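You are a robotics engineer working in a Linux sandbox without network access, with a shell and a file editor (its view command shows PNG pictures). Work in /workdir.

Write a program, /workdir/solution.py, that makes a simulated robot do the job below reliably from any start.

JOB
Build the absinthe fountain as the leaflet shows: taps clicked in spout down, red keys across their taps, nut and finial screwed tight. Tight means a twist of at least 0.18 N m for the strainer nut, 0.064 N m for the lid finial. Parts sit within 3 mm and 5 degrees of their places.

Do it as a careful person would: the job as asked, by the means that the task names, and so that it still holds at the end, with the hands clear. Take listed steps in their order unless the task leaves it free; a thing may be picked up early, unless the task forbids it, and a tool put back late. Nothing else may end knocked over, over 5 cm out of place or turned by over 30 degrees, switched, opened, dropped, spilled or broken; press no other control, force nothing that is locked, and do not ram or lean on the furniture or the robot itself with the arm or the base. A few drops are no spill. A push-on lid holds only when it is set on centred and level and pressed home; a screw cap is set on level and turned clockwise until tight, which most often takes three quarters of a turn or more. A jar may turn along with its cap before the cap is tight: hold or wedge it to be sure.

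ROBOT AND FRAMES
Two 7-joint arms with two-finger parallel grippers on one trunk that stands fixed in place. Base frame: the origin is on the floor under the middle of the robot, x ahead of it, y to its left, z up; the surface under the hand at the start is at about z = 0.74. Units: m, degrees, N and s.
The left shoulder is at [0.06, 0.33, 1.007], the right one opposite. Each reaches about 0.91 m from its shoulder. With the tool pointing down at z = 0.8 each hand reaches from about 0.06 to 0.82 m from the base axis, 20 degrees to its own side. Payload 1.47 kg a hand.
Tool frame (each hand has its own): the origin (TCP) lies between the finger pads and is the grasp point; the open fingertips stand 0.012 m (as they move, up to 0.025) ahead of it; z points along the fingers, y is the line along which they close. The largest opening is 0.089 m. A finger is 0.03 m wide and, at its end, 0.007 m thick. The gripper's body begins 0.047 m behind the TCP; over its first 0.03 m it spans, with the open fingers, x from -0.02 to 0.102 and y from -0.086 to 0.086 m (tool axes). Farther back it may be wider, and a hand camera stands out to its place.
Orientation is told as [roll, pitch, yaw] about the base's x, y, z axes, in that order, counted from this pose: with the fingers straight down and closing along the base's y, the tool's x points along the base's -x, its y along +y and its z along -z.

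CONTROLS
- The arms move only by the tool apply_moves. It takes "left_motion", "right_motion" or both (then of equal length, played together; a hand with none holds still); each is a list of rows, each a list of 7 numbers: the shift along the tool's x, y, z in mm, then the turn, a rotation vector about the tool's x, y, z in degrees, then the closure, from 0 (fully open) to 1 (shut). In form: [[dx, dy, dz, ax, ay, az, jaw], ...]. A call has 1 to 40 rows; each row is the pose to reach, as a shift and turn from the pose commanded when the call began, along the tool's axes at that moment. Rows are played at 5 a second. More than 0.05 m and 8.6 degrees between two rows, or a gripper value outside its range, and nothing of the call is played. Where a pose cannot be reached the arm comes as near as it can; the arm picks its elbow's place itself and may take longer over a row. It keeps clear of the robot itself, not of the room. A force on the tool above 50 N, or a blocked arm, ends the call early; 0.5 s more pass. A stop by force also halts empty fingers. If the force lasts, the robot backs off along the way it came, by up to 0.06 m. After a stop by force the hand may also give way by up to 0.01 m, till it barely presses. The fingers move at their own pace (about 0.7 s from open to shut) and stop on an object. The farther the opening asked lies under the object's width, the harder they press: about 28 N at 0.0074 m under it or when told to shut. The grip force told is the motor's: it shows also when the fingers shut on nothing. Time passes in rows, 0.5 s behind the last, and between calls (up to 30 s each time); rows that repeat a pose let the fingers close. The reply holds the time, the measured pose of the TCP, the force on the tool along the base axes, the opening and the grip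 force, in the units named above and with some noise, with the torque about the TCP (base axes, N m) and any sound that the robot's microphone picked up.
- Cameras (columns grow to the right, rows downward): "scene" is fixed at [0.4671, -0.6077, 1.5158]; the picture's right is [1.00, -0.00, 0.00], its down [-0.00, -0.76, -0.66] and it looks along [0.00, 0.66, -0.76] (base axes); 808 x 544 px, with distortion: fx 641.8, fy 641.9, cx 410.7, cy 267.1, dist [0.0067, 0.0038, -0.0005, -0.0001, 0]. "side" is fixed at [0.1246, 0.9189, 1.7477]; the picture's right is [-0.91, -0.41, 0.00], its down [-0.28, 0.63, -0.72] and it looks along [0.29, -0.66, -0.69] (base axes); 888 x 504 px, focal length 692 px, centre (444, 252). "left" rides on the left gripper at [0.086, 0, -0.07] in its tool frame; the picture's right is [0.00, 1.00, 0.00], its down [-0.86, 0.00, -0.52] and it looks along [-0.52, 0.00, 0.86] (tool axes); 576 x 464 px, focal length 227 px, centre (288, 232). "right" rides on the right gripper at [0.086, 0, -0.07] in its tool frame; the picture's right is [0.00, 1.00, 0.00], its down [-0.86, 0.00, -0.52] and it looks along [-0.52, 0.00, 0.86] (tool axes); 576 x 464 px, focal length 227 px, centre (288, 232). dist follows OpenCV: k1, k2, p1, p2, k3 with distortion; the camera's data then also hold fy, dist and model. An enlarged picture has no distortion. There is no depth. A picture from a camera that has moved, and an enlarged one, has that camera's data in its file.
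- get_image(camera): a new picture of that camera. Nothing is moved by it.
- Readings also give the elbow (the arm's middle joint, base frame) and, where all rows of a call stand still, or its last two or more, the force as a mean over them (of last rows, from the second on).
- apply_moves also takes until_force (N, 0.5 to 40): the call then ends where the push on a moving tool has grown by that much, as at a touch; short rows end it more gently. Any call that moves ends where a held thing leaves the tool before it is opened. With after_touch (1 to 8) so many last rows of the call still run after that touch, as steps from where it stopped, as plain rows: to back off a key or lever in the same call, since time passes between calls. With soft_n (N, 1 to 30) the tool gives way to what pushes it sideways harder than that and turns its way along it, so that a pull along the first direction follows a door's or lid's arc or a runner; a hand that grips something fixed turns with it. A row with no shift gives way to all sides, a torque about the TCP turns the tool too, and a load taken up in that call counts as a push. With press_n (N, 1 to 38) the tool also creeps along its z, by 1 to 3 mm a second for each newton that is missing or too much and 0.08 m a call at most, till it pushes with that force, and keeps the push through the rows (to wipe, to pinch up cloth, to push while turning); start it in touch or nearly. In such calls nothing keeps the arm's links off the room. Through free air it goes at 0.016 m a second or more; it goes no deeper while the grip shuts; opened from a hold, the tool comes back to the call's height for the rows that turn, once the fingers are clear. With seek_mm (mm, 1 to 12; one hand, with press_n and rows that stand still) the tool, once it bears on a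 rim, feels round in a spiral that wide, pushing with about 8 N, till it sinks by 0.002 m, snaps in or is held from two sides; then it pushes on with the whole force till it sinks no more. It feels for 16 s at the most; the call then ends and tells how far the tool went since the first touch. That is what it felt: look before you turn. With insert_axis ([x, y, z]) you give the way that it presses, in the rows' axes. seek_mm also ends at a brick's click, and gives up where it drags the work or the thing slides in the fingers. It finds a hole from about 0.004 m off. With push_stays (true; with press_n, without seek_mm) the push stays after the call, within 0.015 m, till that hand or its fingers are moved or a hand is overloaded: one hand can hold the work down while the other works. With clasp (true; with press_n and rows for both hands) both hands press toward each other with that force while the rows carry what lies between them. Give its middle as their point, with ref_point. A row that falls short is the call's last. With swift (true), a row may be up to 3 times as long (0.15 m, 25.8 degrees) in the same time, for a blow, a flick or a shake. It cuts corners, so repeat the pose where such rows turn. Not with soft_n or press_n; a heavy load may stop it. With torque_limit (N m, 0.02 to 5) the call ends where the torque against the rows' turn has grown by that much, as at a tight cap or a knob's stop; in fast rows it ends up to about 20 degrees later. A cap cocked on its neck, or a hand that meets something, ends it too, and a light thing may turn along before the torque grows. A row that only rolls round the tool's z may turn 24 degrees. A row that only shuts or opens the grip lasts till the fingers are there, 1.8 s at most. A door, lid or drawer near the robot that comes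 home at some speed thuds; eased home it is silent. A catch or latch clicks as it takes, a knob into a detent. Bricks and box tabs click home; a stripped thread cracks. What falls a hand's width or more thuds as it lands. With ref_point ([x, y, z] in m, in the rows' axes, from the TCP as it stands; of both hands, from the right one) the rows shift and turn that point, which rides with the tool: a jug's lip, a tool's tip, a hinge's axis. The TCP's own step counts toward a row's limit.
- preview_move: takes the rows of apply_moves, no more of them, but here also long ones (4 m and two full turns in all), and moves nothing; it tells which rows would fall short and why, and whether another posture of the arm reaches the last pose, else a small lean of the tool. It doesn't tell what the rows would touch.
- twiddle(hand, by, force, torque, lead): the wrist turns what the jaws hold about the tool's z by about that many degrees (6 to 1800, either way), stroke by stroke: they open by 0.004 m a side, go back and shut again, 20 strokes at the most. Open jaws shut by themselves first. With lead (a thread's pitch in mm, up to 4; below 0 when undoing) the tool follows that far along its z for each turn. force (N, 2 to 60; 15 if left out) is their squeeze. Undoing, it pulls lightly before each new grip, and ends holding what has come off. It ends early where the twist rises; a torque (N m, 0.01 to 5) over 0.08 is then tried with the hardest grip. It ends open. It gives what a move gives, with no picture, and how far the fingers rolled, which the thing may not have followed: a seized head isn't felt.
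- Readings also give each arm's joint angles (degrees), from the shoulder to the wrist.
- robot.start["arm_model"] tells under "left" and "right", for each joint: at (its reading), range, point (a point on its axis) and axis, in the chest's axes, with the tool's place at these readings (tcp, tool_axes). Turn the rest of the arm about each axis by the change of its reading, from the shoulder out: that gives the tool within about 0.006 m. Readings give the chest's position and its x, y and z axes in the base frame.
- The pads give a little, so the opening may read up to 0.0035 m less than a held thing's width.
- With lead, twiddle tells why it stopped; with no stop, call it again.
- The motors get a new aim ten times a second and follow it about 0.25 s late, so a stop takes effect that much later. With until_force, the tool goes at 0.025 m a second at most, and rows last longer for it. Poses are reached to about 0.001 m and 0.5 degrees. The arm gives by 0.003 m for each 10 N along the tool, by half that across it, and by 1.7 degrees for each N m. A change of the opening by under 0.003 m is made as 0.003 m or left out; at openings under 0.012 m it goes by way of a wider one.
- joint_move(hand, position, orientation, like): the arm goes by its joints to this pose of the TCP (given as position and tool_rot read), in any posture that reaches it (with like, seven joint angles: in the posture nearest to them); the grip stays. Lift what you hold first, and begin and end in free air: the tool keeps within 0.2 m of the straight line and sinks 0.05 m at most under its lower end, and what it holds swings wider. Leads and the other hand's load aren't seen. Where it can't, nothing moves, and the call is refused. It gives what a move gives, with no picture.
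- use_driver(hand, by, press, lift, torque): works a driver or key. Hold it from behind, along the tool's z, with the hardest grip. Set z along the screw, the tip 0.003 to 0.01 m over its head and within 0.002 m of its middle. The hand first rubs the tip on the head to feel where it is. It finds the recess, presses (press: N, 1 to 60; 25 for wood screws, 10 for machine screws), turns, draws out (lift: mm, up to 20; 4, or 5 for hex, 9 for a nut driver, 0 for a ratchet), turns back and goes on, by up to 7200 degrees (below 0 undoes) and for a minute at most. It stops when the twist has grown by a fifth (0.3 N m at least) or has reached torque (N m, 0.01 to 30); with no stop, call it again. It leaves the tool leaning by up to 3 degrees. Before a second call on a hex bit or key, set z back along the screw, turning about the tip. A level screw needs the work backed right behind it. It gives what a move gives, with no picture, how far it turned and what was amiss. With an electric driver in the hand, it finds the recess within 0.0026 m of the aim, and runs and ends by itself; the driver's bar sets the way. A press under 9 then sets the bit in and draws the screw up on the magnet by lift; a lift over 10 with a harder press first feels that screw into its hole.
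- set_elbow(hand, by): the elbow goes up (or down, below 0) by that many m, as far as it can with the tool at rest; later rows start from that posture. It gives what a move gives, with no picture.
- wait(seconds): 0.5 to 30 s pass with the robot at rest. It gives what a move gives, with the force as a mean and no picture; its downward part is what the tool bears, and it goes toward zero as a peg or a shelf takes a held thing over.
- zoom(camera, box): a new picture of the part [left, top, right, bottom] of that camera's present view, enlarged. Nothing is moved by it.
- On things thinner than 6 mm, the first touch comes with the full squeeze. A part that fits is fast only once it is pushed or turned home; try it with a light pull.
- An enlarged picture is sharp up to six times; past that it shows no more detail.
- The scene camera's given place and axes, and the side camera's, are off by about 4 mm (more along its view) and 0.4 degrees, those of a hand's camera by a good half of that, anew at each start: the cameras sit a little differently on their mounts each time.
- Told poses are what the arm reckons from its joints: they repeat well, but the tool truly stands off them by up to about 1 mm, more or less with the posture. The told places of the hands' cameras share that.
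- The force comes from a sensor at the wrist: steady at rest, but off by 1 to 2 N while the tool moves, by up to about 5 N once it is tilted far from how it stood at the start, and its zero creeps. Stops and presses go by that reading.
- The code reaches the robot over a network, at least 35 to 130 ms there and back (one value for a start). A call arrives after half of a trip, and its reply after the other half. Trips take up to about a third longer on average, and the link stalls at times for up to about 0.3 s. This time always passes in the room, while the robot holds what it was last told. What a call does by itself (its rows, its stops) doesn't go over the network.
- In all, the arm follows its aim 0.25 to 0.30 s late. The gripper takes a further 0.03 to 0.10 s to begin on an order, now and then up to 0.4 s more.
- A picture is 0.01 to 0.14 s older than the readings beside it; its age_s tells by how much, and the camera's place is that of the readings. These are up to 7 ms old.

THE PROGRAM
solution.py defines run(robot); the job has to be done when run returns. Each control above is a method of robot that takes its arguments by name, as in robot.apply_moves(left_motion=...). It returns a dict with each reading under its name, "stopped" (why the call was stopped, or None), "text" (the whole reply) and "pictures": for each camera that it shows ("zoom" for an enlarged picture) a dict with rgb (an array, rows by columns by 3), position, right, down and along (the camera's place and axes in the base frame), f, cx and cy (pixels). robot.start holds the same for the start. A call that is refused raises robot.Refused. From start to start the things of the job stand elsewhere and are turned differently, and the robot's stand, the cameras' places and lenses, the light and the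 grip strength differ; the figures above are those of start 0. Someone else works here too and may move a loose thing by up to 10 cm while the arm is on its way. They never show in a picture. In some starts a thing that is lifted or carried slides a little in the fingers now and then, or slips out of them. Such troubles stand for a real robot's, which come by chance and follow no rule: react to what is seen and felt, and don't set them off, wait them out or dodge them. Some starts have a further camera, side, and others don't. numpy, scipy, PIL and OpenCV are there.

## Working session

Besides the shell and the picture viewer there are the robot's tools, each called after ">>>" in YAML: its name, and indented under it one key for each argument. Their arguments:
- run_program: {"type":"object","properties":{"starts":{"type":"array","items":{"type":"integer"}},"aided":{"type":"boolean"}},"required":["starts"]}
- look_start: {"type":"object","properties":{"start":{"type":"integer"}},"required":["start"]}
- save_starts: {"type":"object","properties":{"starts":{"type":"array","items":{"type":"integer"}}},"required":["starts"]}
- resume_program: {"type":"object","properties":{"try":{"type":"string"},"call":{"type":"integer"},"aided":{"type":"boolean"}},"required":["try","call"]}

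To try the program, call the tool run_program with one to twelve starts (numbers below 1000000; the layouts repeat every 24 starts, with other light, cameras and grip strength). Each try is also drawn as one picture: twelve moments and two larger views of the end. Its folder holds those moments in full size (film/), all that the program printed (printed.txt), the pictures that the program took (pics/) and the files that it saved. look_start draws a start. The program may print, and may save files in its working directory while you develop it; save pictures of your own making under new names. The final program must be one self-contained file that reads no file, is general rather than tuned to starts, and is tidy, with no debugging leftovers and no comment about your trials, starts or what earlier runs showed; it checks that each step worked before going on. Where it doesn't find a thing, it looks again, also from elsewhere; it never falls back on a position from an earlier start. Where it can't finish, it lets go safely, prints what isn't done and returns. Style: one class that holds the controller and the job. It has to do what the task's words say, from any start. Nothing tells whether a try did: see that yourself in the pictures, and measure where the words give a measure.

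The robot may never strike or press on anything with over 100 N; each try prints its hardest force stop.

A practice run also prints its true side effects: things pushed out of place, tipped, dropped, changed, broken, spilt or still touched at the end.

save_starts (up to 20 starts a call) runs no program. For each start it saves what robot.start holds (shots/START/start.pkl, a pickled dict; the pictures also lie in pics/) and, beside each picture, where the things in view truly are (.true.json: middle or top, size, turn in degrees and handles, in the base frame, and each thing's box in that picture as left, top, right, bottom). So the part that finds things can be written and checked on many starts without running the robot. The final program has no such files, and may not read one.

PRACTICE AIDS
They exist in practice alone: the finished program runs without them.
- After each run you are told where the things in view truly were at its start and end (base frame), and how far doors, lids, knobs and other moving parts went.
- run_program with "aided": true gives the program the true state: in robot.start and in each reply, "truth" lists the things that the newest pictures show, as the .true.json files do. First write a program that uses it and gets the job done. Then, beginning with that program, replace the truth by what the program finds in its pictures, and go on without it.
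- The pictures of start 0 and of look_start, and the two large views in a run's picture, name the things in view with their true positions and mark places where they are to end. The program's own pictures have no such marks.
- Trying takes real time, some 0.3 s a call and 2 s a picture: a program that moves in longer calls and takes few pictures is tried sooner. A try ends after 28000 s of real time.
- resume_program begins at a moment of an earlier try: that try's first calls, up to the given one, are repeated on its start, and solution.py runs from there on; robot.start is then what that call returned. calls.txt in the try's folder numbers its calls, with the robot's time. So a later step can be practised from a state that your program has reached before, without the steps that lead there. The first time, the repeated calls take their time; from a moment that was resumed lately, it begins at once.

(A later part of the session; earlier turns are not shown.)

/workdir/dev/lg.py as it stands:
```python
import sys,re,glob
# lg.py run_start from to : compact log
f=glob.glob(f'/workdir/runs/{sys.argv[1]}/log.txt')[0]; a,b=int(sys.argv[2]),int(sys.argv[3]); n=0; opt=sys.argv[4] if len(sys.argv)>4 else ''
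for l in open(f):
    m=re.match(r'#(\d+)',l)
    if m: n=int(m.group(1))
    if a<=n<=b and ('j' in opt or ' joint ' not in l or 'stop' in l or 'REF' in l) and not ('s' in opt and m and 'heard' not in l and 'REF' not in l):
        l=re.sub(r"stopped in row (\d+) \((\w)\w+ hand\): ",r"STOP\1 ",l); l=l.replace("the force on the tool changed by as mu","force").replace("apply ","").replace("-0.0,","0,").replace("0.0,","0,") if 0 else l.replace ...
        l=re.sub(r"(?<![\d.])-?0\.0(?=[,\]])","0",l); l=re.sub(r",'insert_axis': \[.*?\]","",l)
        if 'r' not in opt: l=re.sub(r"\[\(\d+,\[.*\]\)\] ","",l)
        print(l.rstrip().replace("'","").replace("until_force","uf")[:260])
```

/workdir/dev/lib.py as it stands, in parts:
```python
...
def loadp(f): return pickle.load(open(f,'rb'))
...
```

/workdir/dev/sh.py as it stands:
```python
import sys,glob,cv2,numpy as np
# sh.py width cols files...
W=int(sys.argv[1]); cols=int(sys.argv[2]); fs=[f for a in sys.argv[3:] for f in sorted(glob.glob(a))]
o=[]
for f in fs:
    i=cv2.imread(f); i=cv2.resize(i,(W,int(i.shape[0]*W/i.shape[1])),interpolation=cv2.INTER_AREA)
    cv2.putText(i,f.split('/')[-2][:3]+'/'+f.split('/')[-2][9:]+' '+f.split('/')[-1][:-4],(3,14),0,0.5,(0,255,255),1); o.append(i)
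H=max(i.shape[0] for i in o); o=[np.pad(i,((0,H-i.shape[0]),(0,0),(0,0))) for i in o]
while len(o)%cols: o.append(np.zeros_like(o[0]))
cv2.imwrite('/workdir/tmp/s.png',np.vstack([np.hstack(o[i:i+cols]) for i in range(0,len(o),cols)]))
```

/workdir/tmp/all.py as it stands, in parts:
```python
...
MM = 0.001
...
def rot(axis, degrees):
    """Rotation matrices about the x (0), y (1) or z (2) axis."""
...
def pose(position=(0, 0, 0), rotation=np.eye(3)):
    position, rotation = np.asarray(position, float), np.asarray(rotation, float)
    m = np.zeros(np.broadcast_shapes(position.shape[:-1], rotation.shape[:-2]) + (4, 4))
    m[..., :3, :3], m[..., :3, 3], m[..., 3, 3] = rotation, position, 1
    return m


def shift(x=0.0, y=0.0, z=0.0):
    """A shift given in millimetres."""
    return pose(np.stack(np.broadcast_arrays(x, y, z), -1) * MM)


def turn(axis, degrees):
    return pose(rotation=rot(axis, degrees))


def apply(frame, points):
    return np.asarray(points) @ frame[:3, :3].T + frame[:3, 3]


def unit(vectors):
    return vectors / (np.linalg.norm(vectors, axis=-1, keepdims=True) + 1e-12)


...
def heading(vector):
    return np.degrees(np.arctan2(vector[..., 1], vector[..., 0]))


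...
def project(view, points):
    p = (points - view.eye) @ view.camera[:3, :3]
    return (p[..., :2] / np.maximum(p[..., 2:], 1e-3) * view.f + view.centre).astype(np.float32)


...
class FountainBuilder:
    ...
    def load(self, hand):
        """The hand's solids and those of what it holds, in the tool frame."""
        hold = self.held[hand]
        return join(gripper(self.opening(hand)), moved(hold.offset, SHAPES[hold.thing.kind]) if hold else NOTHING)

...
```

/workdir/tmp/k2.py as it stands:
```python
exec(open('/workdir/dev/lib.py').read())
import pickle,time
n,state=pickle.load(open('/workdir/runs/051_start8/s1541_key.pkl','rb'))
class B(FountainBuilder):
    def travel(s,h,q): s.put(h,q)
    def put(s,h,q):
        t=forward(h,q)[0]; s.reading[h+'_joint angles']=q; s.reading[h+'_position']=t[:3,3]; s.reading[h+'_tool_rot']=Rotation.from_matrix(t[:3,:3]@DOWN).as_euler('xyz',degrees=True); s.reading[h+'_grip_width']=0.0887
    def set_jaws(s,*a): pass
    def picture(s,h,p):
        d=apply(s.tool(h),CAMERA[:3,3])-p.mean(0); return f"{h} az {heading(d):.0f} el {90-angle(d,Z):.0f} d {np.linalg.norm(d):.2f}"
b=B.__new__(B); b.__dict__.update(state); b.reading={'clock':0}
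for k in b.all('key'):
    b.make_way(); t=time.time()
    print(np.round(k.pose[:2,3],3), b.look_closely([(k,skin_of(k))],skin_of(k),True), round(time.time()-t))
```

```bash
cd /workdir; python3 - <<'E'
import json,glob,collections
c=collections.Counter()
for f in glob.glob('shots/*/pics/*.true.json'):
    for t in json.load(open(f))['things']: c[t['name']]+=1
print(c)
E
python3 dev/lg.py 052_start0 943 949 | cut -c1-190; awk '/^== step tap/{on=1} /^== step key/{on=0} on' runs/052_start5/log.txt | grep "^== #\|_foot q\|_hub q" | cut -c1-130; python3 dev/lg.py 052_start5 388 416 | cut -c1-260
```

```text
Counter({'tap key': 224, 'drip tap': 224, 'stem sleeve': 56, 'tap hub': 56, 'bowl seal': 56, 'fountain bowl': 56, 'fountain lid': 56, 'strainer nut': 56, 'lid finial': 56, 'tap holder': 40, 'key holder': 12, 'long baffle': 4})
#944 1766.7  l p=[596.5,83.5,1027.2] r=[0.3,0.2,-152.9] F=[-0.1,-0.4,-3.1] M=[0.16,0.05,-0.01] w=5.2
#945 1769.8 {uf: 6} l p=[597.0,84.0,1008.4] r=[0.4,0.2,-152.8] F=[1.2,-1.1,-2.1] M=[0.18,0.04,-0.01] w=5.2 STOP12 forcec
#946 1771.1  l p=[597.0,82.9,1008.4] r=[0.4,0.2,-152.8] F=[0.5,-0.8,-0.6] M=[0.12,0.07,-0.01] w=20.0
#947 1773.3  l p=[596.4,83.6,1068.4] r=[0.4,0.2,-152.8] F=[0.5,-1.1,-1.1] M=[0.16,0.07,-0.01] w=20.0
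   m0247_21_foot q=0.63/44 d=[-1.2,0.0,-0.1] r=[0.0,0.0,0.0]
   m0277_22_foot q=0.73/1221 d=[-3.4,1.0,-3.2] r=[0.0,0.0,-0.0] q=0.61/364 d=[-1.3,-0.1,-3.7] r=[-0.0,0.2,-0.7]
== #277 534s the tap sits: 1.8 mm, 0.8 degrees
   m0319_26_foot q=0.54/46 d=[0.1,0.8,0.0] r=[0.0,0.0,0.0]
   m0352_27_foot q=0.69/613 d=[2.4,1.1,1.0] r=[0.0,0.0,1.0] q=0.69/438 d=[-2.4,0.4,1.2] r=[-0.1,-0.6,0.7]
== #352 671s the tap sits: 1.0 mm, 0.3 degrees
   m0388_31_foot q=0.58/43 d=[-10.1,6.0,-0.1] r=[0.0,0.0,0.0]
   m0425_32_foot q=0.53/776 d=[-1.6,4.4,0.3] r=[0.0,0.0,-3.9] q=0.76/271 d=[-0.2,4.4,3.3] r=[-0.0,0.0,-3.4]
== #425 789s the tap is off its seat: 3.8 mm, 0.2 degrees
   m0439_33_foot q=0.63/1432 d=[-3.8,-0.0,0.4] r=[0.0,0.0,-0.2] q=0.60/382 d=[0.2,0.0,-1.2] r=[-0.4,0.5,-0.2]
== #439 813s the tap sits: 0.5 mm, 0.6 degrees
   m0474_37_foot q=0.61/132 d=[2.3,0.1,-3.2] r=[0.0,0.0,0.0]
   m0509_38_foot q=0.60/1785 d=[1.0,0.1,1.0] r=[0.0,0.0,-0.7] q=0.75/334 d=[0.1,-1.3,1.7] r=[0.2,0.1,-0.5]
== #509 936s the tap sits: 0.7 mm, 0.2 degrees
#389 742.8  r p=[551.7,-68.8,952.8] r=[0.5,69.9,-164.6] F=[0,0.1,0.1] M=[0.02,-0.02,0] w=50.5
#390 744.1  r p=[551.8,-68.7,952.7] r=[0.5,69.9,-164.6] F=[0.1,-0.1,0.2] M=[0.02,-0.01,0.03] w=20.3
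#391 746.7 {uf: 6} r p=[594.3,-57.7,936.2] r=[0.6,69.9,-164.6] F=[-0.2,0,0.3] M=[0.01,-0.01,0.01] w=20.3
#392 748.2 {uf: 6} r p=[601.6,-55.3,933.6] r=[0.5,69.9,-164.6] F=[0.2,0,0.6] M=[0.03,0,0.03] w=20.3
#393 749.7  r p=[601.3,-54.9,933.6] r=[0.1,69.9,-165.0] F=[-0.6,0.7,0.2] M=[0.05,0.14,0.03] w=7.5
#394 750.8  l p=[622.0,49.6,901.6] r=[-0.4,-5.1,90.2] F=[-2.0,7.7,-0.2] M=[0.09,-0.06,-0.29] w=6.4 | r p=[601.3,-55.0,933.6] r=[0.1,69.9,-165.0] F=[-0.6,0.9,0.2] M=[0.11,0.02,0.01] w=7.5
#395 751.8  l p=[621.6,49.6,901.5] r=[-0.5,-5.0,90.4] F=[-0.7,9.2,0.7] M=[0.03,-0.05,-0.2] w=6.4 | r p=[601.3,-54.9,933.7] r=[0.2,69.9,-165.0] F=[-1.9,-1.9,0.1] M=[0.17,-0.4,-0.05] w=7.5
#396 752.9  l p=[622.0,49.5,901.5] r=[-0.4,-5.1,90.3] F=[-1.8,10.6,0.9] M=[0.06,-0.07,-0.29] w=6.4 | r p=[601.3,-54.9,933.7] r=[0.3,69.8,-165.1] F=[-1.2,-3.6,0.2] M=[0.05,0.13,-0.07] w=7.5
#397 754.0  l p=[621.8,49.4,901.6] r=[-0.5,-5.1,90.5] F=[-1.0,12.4,1.3] M=[0.08,-0.07,-0.25] w=6.4 | r p=[601.3,-54.9,933.7] r=[0.3,69.7,-165.1] F=[-1.9,-5.1,0.2] M=[0.12,0.04,-0.1] w=7.5
#398 755.1  l p=[621.7,49.3,901.7] r=[-0.5,-5.2,90.6] F=[-0.8,14.2,1.5] M=[0.06,-0.07,-0.26] w=6.4 | r p=[601.3,-54.9,933.7] r=[0.4,69.7,-165.2] F=[0,-5.8,0.6] M=[0.12,0,-0.1] w=7.5
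#399 756.1  l p=[621.8,49.1,901.8] r=[-0.5,-5.3,90.6] F=[-1.1,16.3,1.8] M=[0.1,-0.09,-0.29] w=6.4 | r p=[601.3,-54.9,933.7] r=[0.5,69.6,-165.3] F=[-1.3,-7.4,-0.4] M=[0.12,0.14,-0.05] w=7.5
#400 757.2  l p=[621.9,48.9,901.6] r=[-0.6,-5.3,90.7] F=[-1.1,17.7,2.7] M=[0.06,-0.08,-0.31] w=6.4 | r p=[601.3,-54.9,933.7] r=[0.6,69.6,-165.3] F=[-2.9,-9.8,-1.2] M=[0.1,0.06,-0.05] w=7.5
#401 758.3  l p=[621.7,48.8,901.3] r=[-0.7,-5.4,90.9] F=[-0.5,19.8,2.8] M=[0.06,-0.12,-0.3] w=6.4 | r p=[601.3,-54.9,933.7] r=[0.7,69.6,-165.4] F=[-2.1,-11.1,-1.2] M=[0.1,0.06,-0.08] w=7.5
#402 759.4  l p=[621.5,48.7,901.4] r=[-0.6,-5.6,91.0] F=[-0.2,20.5,2.2] M=[0.14,-0.11,-0.29] w=6.4 | r p=[601.3,-54.9,933.7] r=[0.7,69.6,-165.4] F=[-1.1,-12.2,-1.1] M=[0.07,0.09,-0.09] w=7.5
#403 760.5  l p=[621.6,48.6,900.8] r=[-0.7,-5.6,91.0] F=[-0.2,21.7,2.8] M=[0.14,-0.13,-0.3] w=6.4 | r p=[601.3,-54.9,933.7] r=[0.8,69.6,-165.5] F=[-2.3,-13.5,-0.7] M=[0.07,0.07,-0.11] w=7.5
#404 761.5  l p=[621.5,48.4,900.8] r=[-0.7,-5.8,91.1] F=[-0.3,23.8,2.4] M=[0.18,-0.14,-0.32] w=6.7 | r p=[601.3,-54.9,933.7] r=[0.9,69.6,-165.5] F=[-3.3,-14.7,-2.0] M=[0.1,0.02,-0.14] w=7.5
#405 762.6  l p=[621.6,48.1,900.9] r=[-0.7,-6.0,91.1] F=[-0.2,24.6,1.4] M=[0.28,-0.15,-0.32] w=6.7 | r p=[601.3,-54.9,933.7] r=[1.0,69.6,-165.6] F=[-2.6,-15.4,-1.9] M=[0.09,0.03,-0.16] w=7.5
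#406 763.7  l p=[621.6,47.6,901.2] r=[-0.7,-6.1,91.2] F=[-0.3,26.5,1.6] M=[0.27,-0.15,-0.35] w=6.7 | r p=[601.3,-54.9,933.7] r=[1.0,69.6,-165.7] F=[-1.7,-16.5,-2.0] M=[0.08,0.06,-0.17] w=7.5
#407 764.7  l p=[621.8,46.9,900.9] r=[-0.7,-6.2,91.2] F=[-0.2,27.0,1.3] M=[0.33,-0.17,-0.37] w=6.7 | r p=[601.4,-54.9,933.7] r=[1.1,69.5,-165.7] F=[-2.8,-17.8,-1.4] M=[0.1,0.04,-0.21] w=7.5
#408 765.8  l p=[620.2,44.2,900.2] r=[-0.6,-6.2,91.2] F=[-0.2,25.4,0.6] M=[0.34,-0.09,-0.29] w=6.4 | r p=[602.3,-56.1,933.8] r=[1.3,69.5,-165.9] F=[-2.8,-20.5,-2.0] M=[0.04,-0.05,-0.28] w=7.5
#409 766.9  l p=[620.2,43.0,900.5] r=[-0.5,-6.3,91.1] F=[-0.6,25.7,0] M=[0.37,-0.11,-0.31] w=6.4 | r p=[602.6,-56.4,933.8] r=[1.2,69.5,-166.0] F=[-2.6,-21.2,0.1] M=[0.01,0.19,-0.3] w=7.5
#410 768.0  l p=[621.1,42.6,900.6] r=[-0.5,-6.4,91.0] F=[-1.8,26.9,0.1] M=[0.35,-0.13,-0.41] w=6.7 | r p=[602.6,-56.4,933.8] r=[1.2,69.5,-166.1] F=[-2.7,-21.5,-0.3] M=[0,0.23,-0.27] w=7.5
#411 769.0  l p=[621.3,42.4,900.9] r=[-0.5,-6.4,91.0] F=[-1.7,28.4,0.3] M=[0.35,-0.12,-0.42] w=6.7 | r p=[602.6,-56.5,933.8] r=[1.2,69.5,-166.1] F=[-0.7,-20.8,-0.1] M=[0.06,0.18,-0.3] w=7.5
#412 770.1  l p=[621.9,41.9,901.5] r=[-0.5,-6.5,91.0] F=[-1.9,30.9,0.8] M=[0.31,-0.14,-0.47] w=6.7 | r p=[602.6,-56.4,933.8] r=[1.2,69.5,-166.3] F=[0.7,-21.5,-1.7] M=[0.09,0.13,-0.34] w=7.5
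#413 771.2  l p=[621.9,41.8,901.6] r=[-0.6,-6.5,91.1] F=[-0.8,31.7,0.3] M=[0.3,-0.16,-0.47] w=6.7 | r p=[602.6,-56.4,933.8] r=[1.2,69.5,-166.3] F=[-0.7,-23.0,0.1] M=[0.08,0.15,-0.32] w=7.5
#414 772.3  l p=[622.6,40.8,902.6] r=[-0.9,-6.4,91.1] F=[-0.3,32.8,2.9] M=[0.24,-0.22,-0.53] w=6.7 | r p=[602.7,-56.6,933.8] r=[1.4,69.5,-166.3] F=[-1.4,-24.2,-1.2] M=[0.18,-0.22,-0.36] w=7.5  heard: snap
#415 773.5  l p=[621.6,41.1,901.2] r=[-0.4,-4.9,89.9] F=[-2.1,2.5,-0.5] M=[0.12,-0.08,-0.27] w=6.4 | r p=[603.0,-57.5,933.7] r=[0.3,69.8,-165.3] F=[0.9,-2.2,0.2] M=[0.02,0.1,-0.21] w=7.2
#416 774.8  r p=[602.5,-56.6,933.8] r=[0.3,69.8,-164.7] F=[-0.2,0.4,0.1] M=[0.01,-0.02,-0.05] w=20.9
```

```bash
cd /workdir; R=runs/052_start3; python3 dev/sh.py 1150 1 $R/m0241_19*.jpg $R/m0266_20*.jpg; sed -n 125,229p src/e_planning.py | grep -n "def arc" -A22
```

```text
18:def arc(hand, joints, centre, solids, world):
19-    """The widest swing of a tool about the vertical through the centre, up to 120 degrees: its angles and postures."""
20-    tool = forward(hand, joints)[0]
21-    postures, strains = {0: joints}, {0: 0.0}
22-    for sense in (1, -1):
23-        angles, before = sense * np.arange(10, 121, 10), joints
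24-        for a, strain, options in zip(angles, *inverse(hand, about(centre, angles) @ tool)):
25-            jump = np.abs(options - before).max(1)
26-            spare = np.minimum(options * mirror(hand) - JOINT_LOW, JOINT_HIGH - options * mirror(hand)).min(1)
27-            costs = np.where((jump < 30) & (spare > 10), strain + jump / 30, np.inf)
28-            before = options[costs.argmin()]
29-            if costs.min() == np.inf or room(hand, before, solids, world) < 3 * MM:
30-                break
31-            postures[a], strains[a] = before, strain[costs.argmin()]
32-    while len(postures) > 13:
33-        del postures[max((min(postures), max(postures)), key=strains.get)]
34-    return Record(first=max(postures), last=min(postures), postures=list(postures.values()))
35-
36-
37-def between_hands(giver, taker):
38-    """How far two hands that grip the same thing stay apart while either comes in or backs off."""
39-    gaps = []
40-    for (tool, grip), (other, its_grip) in ((giver, taker), (taker, giver)):
```

View /workdir/tmp/s.png

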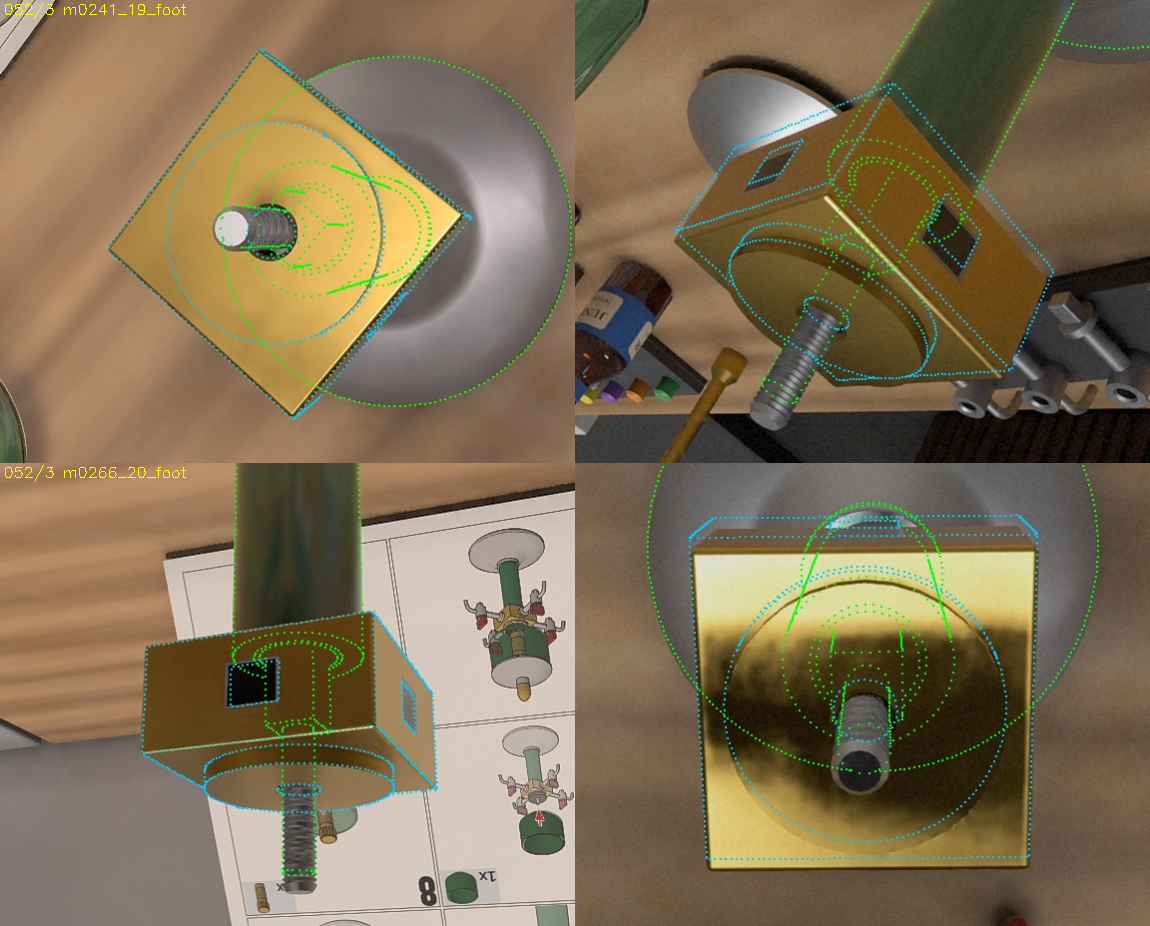

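```bash
cd /workdir/dev; cat ed.py; sed -n 1,16p ../src/a_geometry.py; sed -n 75,96p ../src/a_geometry.py; cat build.py; cat x_fin.py | head -50
```

```text
def sub(p,*pairs):
    p='/workdir/'+(p if '/' in p else 'src/'+p); s=open(p).read()
    for a,b in zip(pairs[::2],pairs[1::2]):
        assert s.count(a)==1,(s.count(a),a)
        s=s.replace(a,b)
    open(p,'w').write(s)
def span(f,a,b,new):
    p='/workdir/src/'+f; s=open(p).read(); assert s.count(a)==1,(a,s.count(a)); i=s.index(a); j=s.index(b,i) if b else len(s); open(p,'w').write(s[:i]+new+s[j:])
"""Builds the absinthe fountain with two arms, guided by the hand cameras and the wrist forces."""
from collections import Counter
from contextlib import contextmanager
from functools import lru_cache
from itertools import product
from types import SimpleNamespace as Record

import cv2
import numpy as np
from scipy import ndimage
from scipy.optimize import linear_sum_assignment
from scipy.sparse.csgraph import dijkstra
from scipy.spatial import cKDTree
from scipy.spatial.transform import Rotation

MM = 0.001


def about(point, degrees):
    """A turn about the vertical through a point."""
    return pose(point) @ turn(2, degrees) @ pose(-point)


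def swung(tool, centre, start, end, step):
    """Poses of a tool as it swings about the vertical through the centre, from one angle to another."""
    return list(about(centre, np.linspace(start, end, int(abs(end - start) / step) + 2)[1:]) @ tool)


def between(a, b, step, swing):
    """Poses along the straight way from a to b, at most step (m) and swing (degrees) apart."""
    d, r = difference(a, b)
    n = max(1, int(np.ceil(max(np.linalg.norm(d) / step, np.linalg.norm(r) / swing) - 1e-6)))
    t = np.arange(1, n + 1)[:, None] / n
    return a @ pose(d * t, Rotation.from_rotvec(r * t, degrees=True).as_matrix())


# ---------------------------------------------------------------- solids: boxes and cone frustums

"""build.py [final] [until=kind] [state=runs/.../sNNNN_kind.pkl] [main=dev/file.py]"""
import sys,glob,zlib,base64
o=dict(a.split('=') if '=' in a else (a,1) for a in sys.argv[1:])
s=''.join(open(f).read() for f in sorted(glob.glob('/workdir/src/*.py')))
if 'final' not in o:
    s+=open('/workdir/dev/wrap.py').read()
    if 'until' in o: s+=f"UNTIL={o['until']!r}\n"
    if 'doubt' in o: s+=f"STOP_DOUBT={o['doubt']}\n"
    if 'state' in o: s+=f"STATE={base64.b64encode(zlib.compress(open(glob.glob(o['state'])[0],'rb').read())).decode()!r}\n"
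    if 'main' in o: s+=open(o['main']).read()
compile(s,'solution.py','exec'); open('/workdir/solution.py','w').write(s); print(len(s),'bytes',s.count('\n'),'lines')
def tr(b):
    T = b.robot._r.get_image(camera="scene")["truth"]; T = T.get("things", []) if isinstance(T, dict) else T
    d = {}
    for t in T:
        n = t["name"].split()[-1]; m = t.get("centre") or t.get("top")
        if n in ("key", "hub", "nut", "bowl", "foot", "lid", "finial") and m[2] > 0.8: d.setdefault(n, []).append(round(t["yaw"]))
        if n == "finial": d["z"] = m[2]
    return str(d).replace(", ", ",").replace("'", "")
_tw = Dev.twist
def twist(self, hand, thing):
    t = _tw(self, hand, thing)
    if self.jaws[hand] == 0 and (thing.kind == "finial" or thing.turned > 1900): r = self.reading; log(f"X {t:.3f} {tr(self)}"); self.reading = r
    return t
Dev.twist = twist
def main(b):
    b.all("nut")[0].turned = 120
    b.build(); b.stand_clear()
    log("X END " + tr(b))
    thing = b.all("finial")[0]
    def curve(self, stance, thing):
        hand, swing, tool = stance.hand, stance.arc, self.aim[stance.hand]; at = 0
        for k in range(14):
            if k == 0 or at - 10 < swing.last:
                self.set_jaws(hand, opening_for(stance.grip)); self.play({hand: swung(tool, thing.pose[:3, 3], at, swing.first, 22)}, swift=True); at = swing.first
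                log(f"X zero {self.twist(hand, thing):.3f}"); self.set_jaws(hand, 0)
            self.play({hand: swung(tool, thing.pose[:3, 3], at, at - 10, 22)}, swift=True); at -= 10; self.twist(hand, thing)
        raise KeyboardInterrupt
    Dev.turn_tight = curve
    b.tighten(thing)
```

```bash
cd /workdir; cat > dev/k4.py <<'E'
exec(open('/workdir/dev/k2.py').read().split("if __name__")[0])
def turned_key(view, at, L=9.6,T=0.7,H=5.1,thr=0.45):
    red = view.colours @ (1, 0.7, 0) > thr
    centre = project(view, apply(at, (0, 0, 0.025))).tolist()
    patches = cv2.findContours(red.astype(np.uint8), cv2.RETR_EXTERNAL, cv2.CHAIN_APPROX_NONE)[0]
    outline = max(patches, key=lambda patch: cv2.pointPolygonTest(patch, centre, True))[:, 0]
    ways = rot(2, np.arange(0, 360, 2))[:, :2, 0]
    poses = at @ turn(2, np.arange(-90, 90, 0.25))
    corners = (poses @ shift(*np.transpose(list(product((-L, L), (-T, T), (25-H, 25+H)))))[:, :, 3].T).transpose(0, 2, 1)[..., :3]
    margins = (outline @ ways.T).max(0) - (project(view, corners) @ ways.T).max(1)
    margins *= np.linalg.norm(view.eye - at[:3, 3]) / view.f / MM
    margins = margins + np.roll(margins, 90, 1)
    misfit = np.abs(margins - np.median(margins, 1)[:, None]).mean(1)/2
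    return poses[misfit.argmin()], misfit.min(), np.median(margins[misfit.argmin()])/2
TRU={('0','m1346'):4,('0','m1361'):3,('0','m1401'):1,('0','m1413'):0,('0','m1464'):0,('0','m1516'):0,('2','m1542'):-2,('2','m1558'):0,('2','m1572'):-5,('2','m1585'):-1,
('3','m1413'):-1,('3','m1426'):0,('3','m1439'):-1,('3','m1452'):-2,('5','m1265'):-7,('5','m1278'):-7,('5','m1291'):-7,('5','m1305'):-7}
C=loadp('/workdir/tmp/conf.pkl')
for kw in (dict(),dict(thr=0.35),dict(thr=0.55),dict(L=10),dict(L=9.2),dict(T=1.1),dict(T=0.4),dict(H=4.7),dict(H=5.5)):
  for flat in (0,1):
    e=[];m=[]
    for d in D:
        k=(str(d['s']),d['name'][:5])
        if k in TRU:
            at=d['B'][1].pose; v=max(d['views'],key=lambda v:unit(v.eye-at[:3,3])[2])
            if flat: at=pose(at[:3,3],rot(2,heading(at[:3,0])))
            A,mis,r=turned_key(v,at,**kw); e.append((heading(A[:3,0])-TRU[k]+45)%90-45); m.append((mis,r))
    e2=[];m2=[]
    for v,at,t in C:
        A,mis,r=turned_key(Record(**v),at,**kw); e2.append((heading(A[:3,0])-t[2]+90)%180-90); m2.append((mis,r))
    print(kw,flat,f"rms {np.std(e):.2f} max {np.abs(e).max():.1f} mis {np.mean(m,0).round(2)} {np.max(m,0).round(2)} | rms {np.std(e2):.2f} max {np.abs(e2).max():.1f} {np.mean(m2,0).round(2)} {np.max(m2,0).round(2)}")
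    if not kw: print(np.round(e,1),np.round(e2,1))
E
python3 dev/k4.py
```

```text
{} 0 rms 0.99 max 2.8 mis [0.11 2.2 ] [0.23 2.54] | rms 0.74 max 2.4 [0.21 2.08] [0.54 2.46]
[ 2.8  1.7  0.3  0.1 -0.5  0.  -0.4 -0.7  0.3 -0.6 -0.8 -0.4  0.3 -0.1
 -0.3 -0.5  0.1  2.3] [-0.4 -0.8  0.3  0.4  0.3  0.7  0.2  0.1  0.1  0.3  0.3  2.4 -0.3 -0.7
 -0.5 -0.7]
{} 1 rms 0.93 max 2.5 mis [0.11 2.16] [0.24 2.54] | rms 0.74 max 2.4 [0.21 2.08] [0.54 2.46]
[ 2.5  1.7  0.   0.1 -0.5  0.3 -0.4 -0.7  0.1 -0.6 -0.5 -0.4  0.5 -0.1
 -0.1 -0.2  0.6  2.3] [-0.4 -0.8  0.3  0.4  0.3  0.7  0.2  0.1  0.1  0.3  0.3  2.4 -0.3 -0.7
 -0.5 -0.7]
{'thr': 0.35} 0 rms 0.41 max 0.8 mis [0.09 2.43] [0.19 2.68] | rms 0.68 max 2.1 [0.19 2.2 ] [0.52 2.53]
{'thr': 0.35} 1 rms 0.42 max 0.7 mis [0.09 2.4 ] [0.19 2.69] | rms 0.68 max 2.1 [0.19 2.2 ] [0.52 2.53]
{'thr': 0.55} 0 rms 1.76 max 3.1 mis [0.18 1.83] [0.32 2.44] | rms 0.77 max 2.4 [0.17 1.99] [0.44 2.4 ]
{'thr': 0.55} 1 rms 1.81 max 3.3 mis [0.19 1.79] [0.34 2.44] | rms 0.77 max 2.4 [0.17 1.99] [0.44 2.4 ]
{'L': 10} 0 rms 0.90 max 2.3 mis [0.15 1.88] [0.24 2.21] | rms 0.73 max 2.4 [0.27 1.77] [0.62 2.11]
{'L': 10} 1 rms 0.89 max 2.3 mis [0.14 1.85] [0.24 2.22] | rms 0.73 max 2.4 [0.27 1.77] [0.62 2.11]
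{'L': 9.2} 0 rms 1.06 max 3.3 mis [0.16 2.51] [0.26 2.84] | rms 1.04 max 3.4 [0.23 2.39] [0.47 2.76]
{'L': 9.2} 1 rms 1.09 max 3.3 mis [0.17 2.47] [0.27 2.83] | rms 1.04 max 3.4 [0.23 2.39] [0.47 2.76]
{'T': 1.1} 0 rms 1.00 max 3.0 mis [0.16 1.91] [0.27 2.19] | rms 0.97 max 3.6 [0.24 1.86] [0.52 2.11]
{'T': 1.1} 1 rms 1.01 max 3.0 mis [0.18 1.88] [0.28 2.19] | rms 0.97 max 3.6 [0.24 1.86] [0.52 2.11]
{'T': 0.4} 0 rms 0.92 max 2.3 mis [0.13 2.4 ] [0.23 2.74] | rms 0.80 max 2.4 [0.23 2.25] [0.57 2.67]
{'T': 0.4} 1 rms 0.91 max 2.3 mis [0.13 2.36] [0.23 2.75] | rms 0.80 max 2.4 [0.23 2.25] [0.57 2.67]
{'H': 4.7} 0 rms 0.97 max 2.5 mis [0.11 2.29] [0.22 2.7 ] | rms 0.79 max 2.6 [0.24 2.23] [0.55 2.51]
{'H': 4.7} 1 rms 0.96 max 2.3 mis [0.11 2.25] [0.22 2.7 ] | rms 0.79 max 2.6 [0.24 2.23] [0.55 2.51]
{'H': 5.5} 0 rms 1.02 max 3.0 mis [0.11 2.12] [0.25 2.39] | rms 1.06 max 3.1 [0.22 1.93] [0.53 2.44]
{'H': 5.5} 1 rms 1.01 max 2.8 mis [0.12 2.07] [0.26 2.39] | rms 1.06 max 3.1 [0.22 1.93] [0.53 2.44]
```

```bash
cd /workdir; python3 - <<'E'
s=open('dev/k4.py').read()
s=s.replace("red = view.colours @ (1, 0.7, 0) > thr","red = view.colours @ (1, 0.7, 0); MED.append(np.median(red)); red = red > thr + rel*np.median(red)").replace("thr=0.45)","thr=0.45,rel=0)").replace("TRU={","MED=[]\nTRU={")
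s=s.replace("(dict(),dict(thr=0.35),dict(thr=0.55),dict(L=10),dict(L=9.2),dict(T=1.1),dict(T=0.4),dict(H=4.7),dict(H=5.5))","[dict(thr=t) for t in (.2,.25,.3,.35)]+[dict(thr=t,rel=1) for t in (.15,.2,.25,.3)]+[dict(thr=.3,L=9.8),dict(thr=.3,T=.5),dict(thr=.3,H=4.8)]").replace("for flat in (0,1)","for flat in (1,)")
s+="\nprint(np.round(np.percentile(MED,[0,10,50,90,100]),2))\n"
open('dev/k5.py','w').write(s)
E
python3 dev/k5.py
```

```text
{'thr': 0.2} 1 rms 0.45 max 0.7 mis [0.07 2.66] [0.13 3.03] | rms 0.62 max 1.9 [0.19 2.37] [0.5 2.7]
{'thr': 0.25} 1 rms 0.43 max 0.7 mis [0.07 2.56] [0.15 2.93] | rms 0.60 max 1.9 [0.19 2.31] [0.51 2.65]
{'thr': 0.3} 1 rms 0.45 max 0.8 mis [0.08 2.48] [0.16 2.8 ] | rms 0.63 max 2.1 [0.19 2.25] [0.51 2.59]
{'thr': 0.35} 1 rms 0.42 max 0.7 mis [0.09 2.4 ] [0.19 2.69] | rms 0.68 max 2.1 [0.19 2.2 ] [0.52 2.53]
{'thr': 0.15, 'rel': 1} 1 rms 0.48 max 0.9 mis [0.07 2.66] [0.14 3.02] | rms 1.03 max 3.9 [0.19 2.37] [0.49 2.64]
{'thr': 0.2, 'rel': 1} 1 rms 0.44 max 0.8 mis [0.07 2.56] [0.15 2.87] | rms 0.62 max 1.9 [0.19 2.3 ] [0.5  2.58]
{'thr': 0.25, 'rel': 1} 1 rms 0.44 max 0.7 mis [0.08 2.47] [0.17 2.77] | rms 0.65 max 2.1 [0.19 2.24] [0.52 2.53]
{'thr': 0.3, 'rel': 1} 1 rms 0.48 max 0.9 mis [0.09 2.39] [0.18 2.66] | rms 0.73 max 2.4 [0.19 2.19] [0.52 2.5 ]
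{'thr': 0.3, 'L': 9.8} 1 rms 0.45 max 0.8 mis [0.07 2.32] [0.11 2.63] | rms 0.59 max 1.9 [0.22 2.1 ] [0.55 2.42]
{'thr': 0.3, 'T': 0.5} 1 rms 0.42 max 0.8 mis [0.07 2.62] [0.11 2.95] | rms 0.68 max 1.9 [0.2  2.36] [0.54 2.73]
{'thr': 0.3, 'H': 4.8} 1 rms 0.51 max 1.0 mis [0.08 2.54] [0.17 2.85] | rms 0.58 max 1.9 [0.21 2.36] [0.53 2.6 ]
[0.02 0.02 0.06 0.09 0.11]
```

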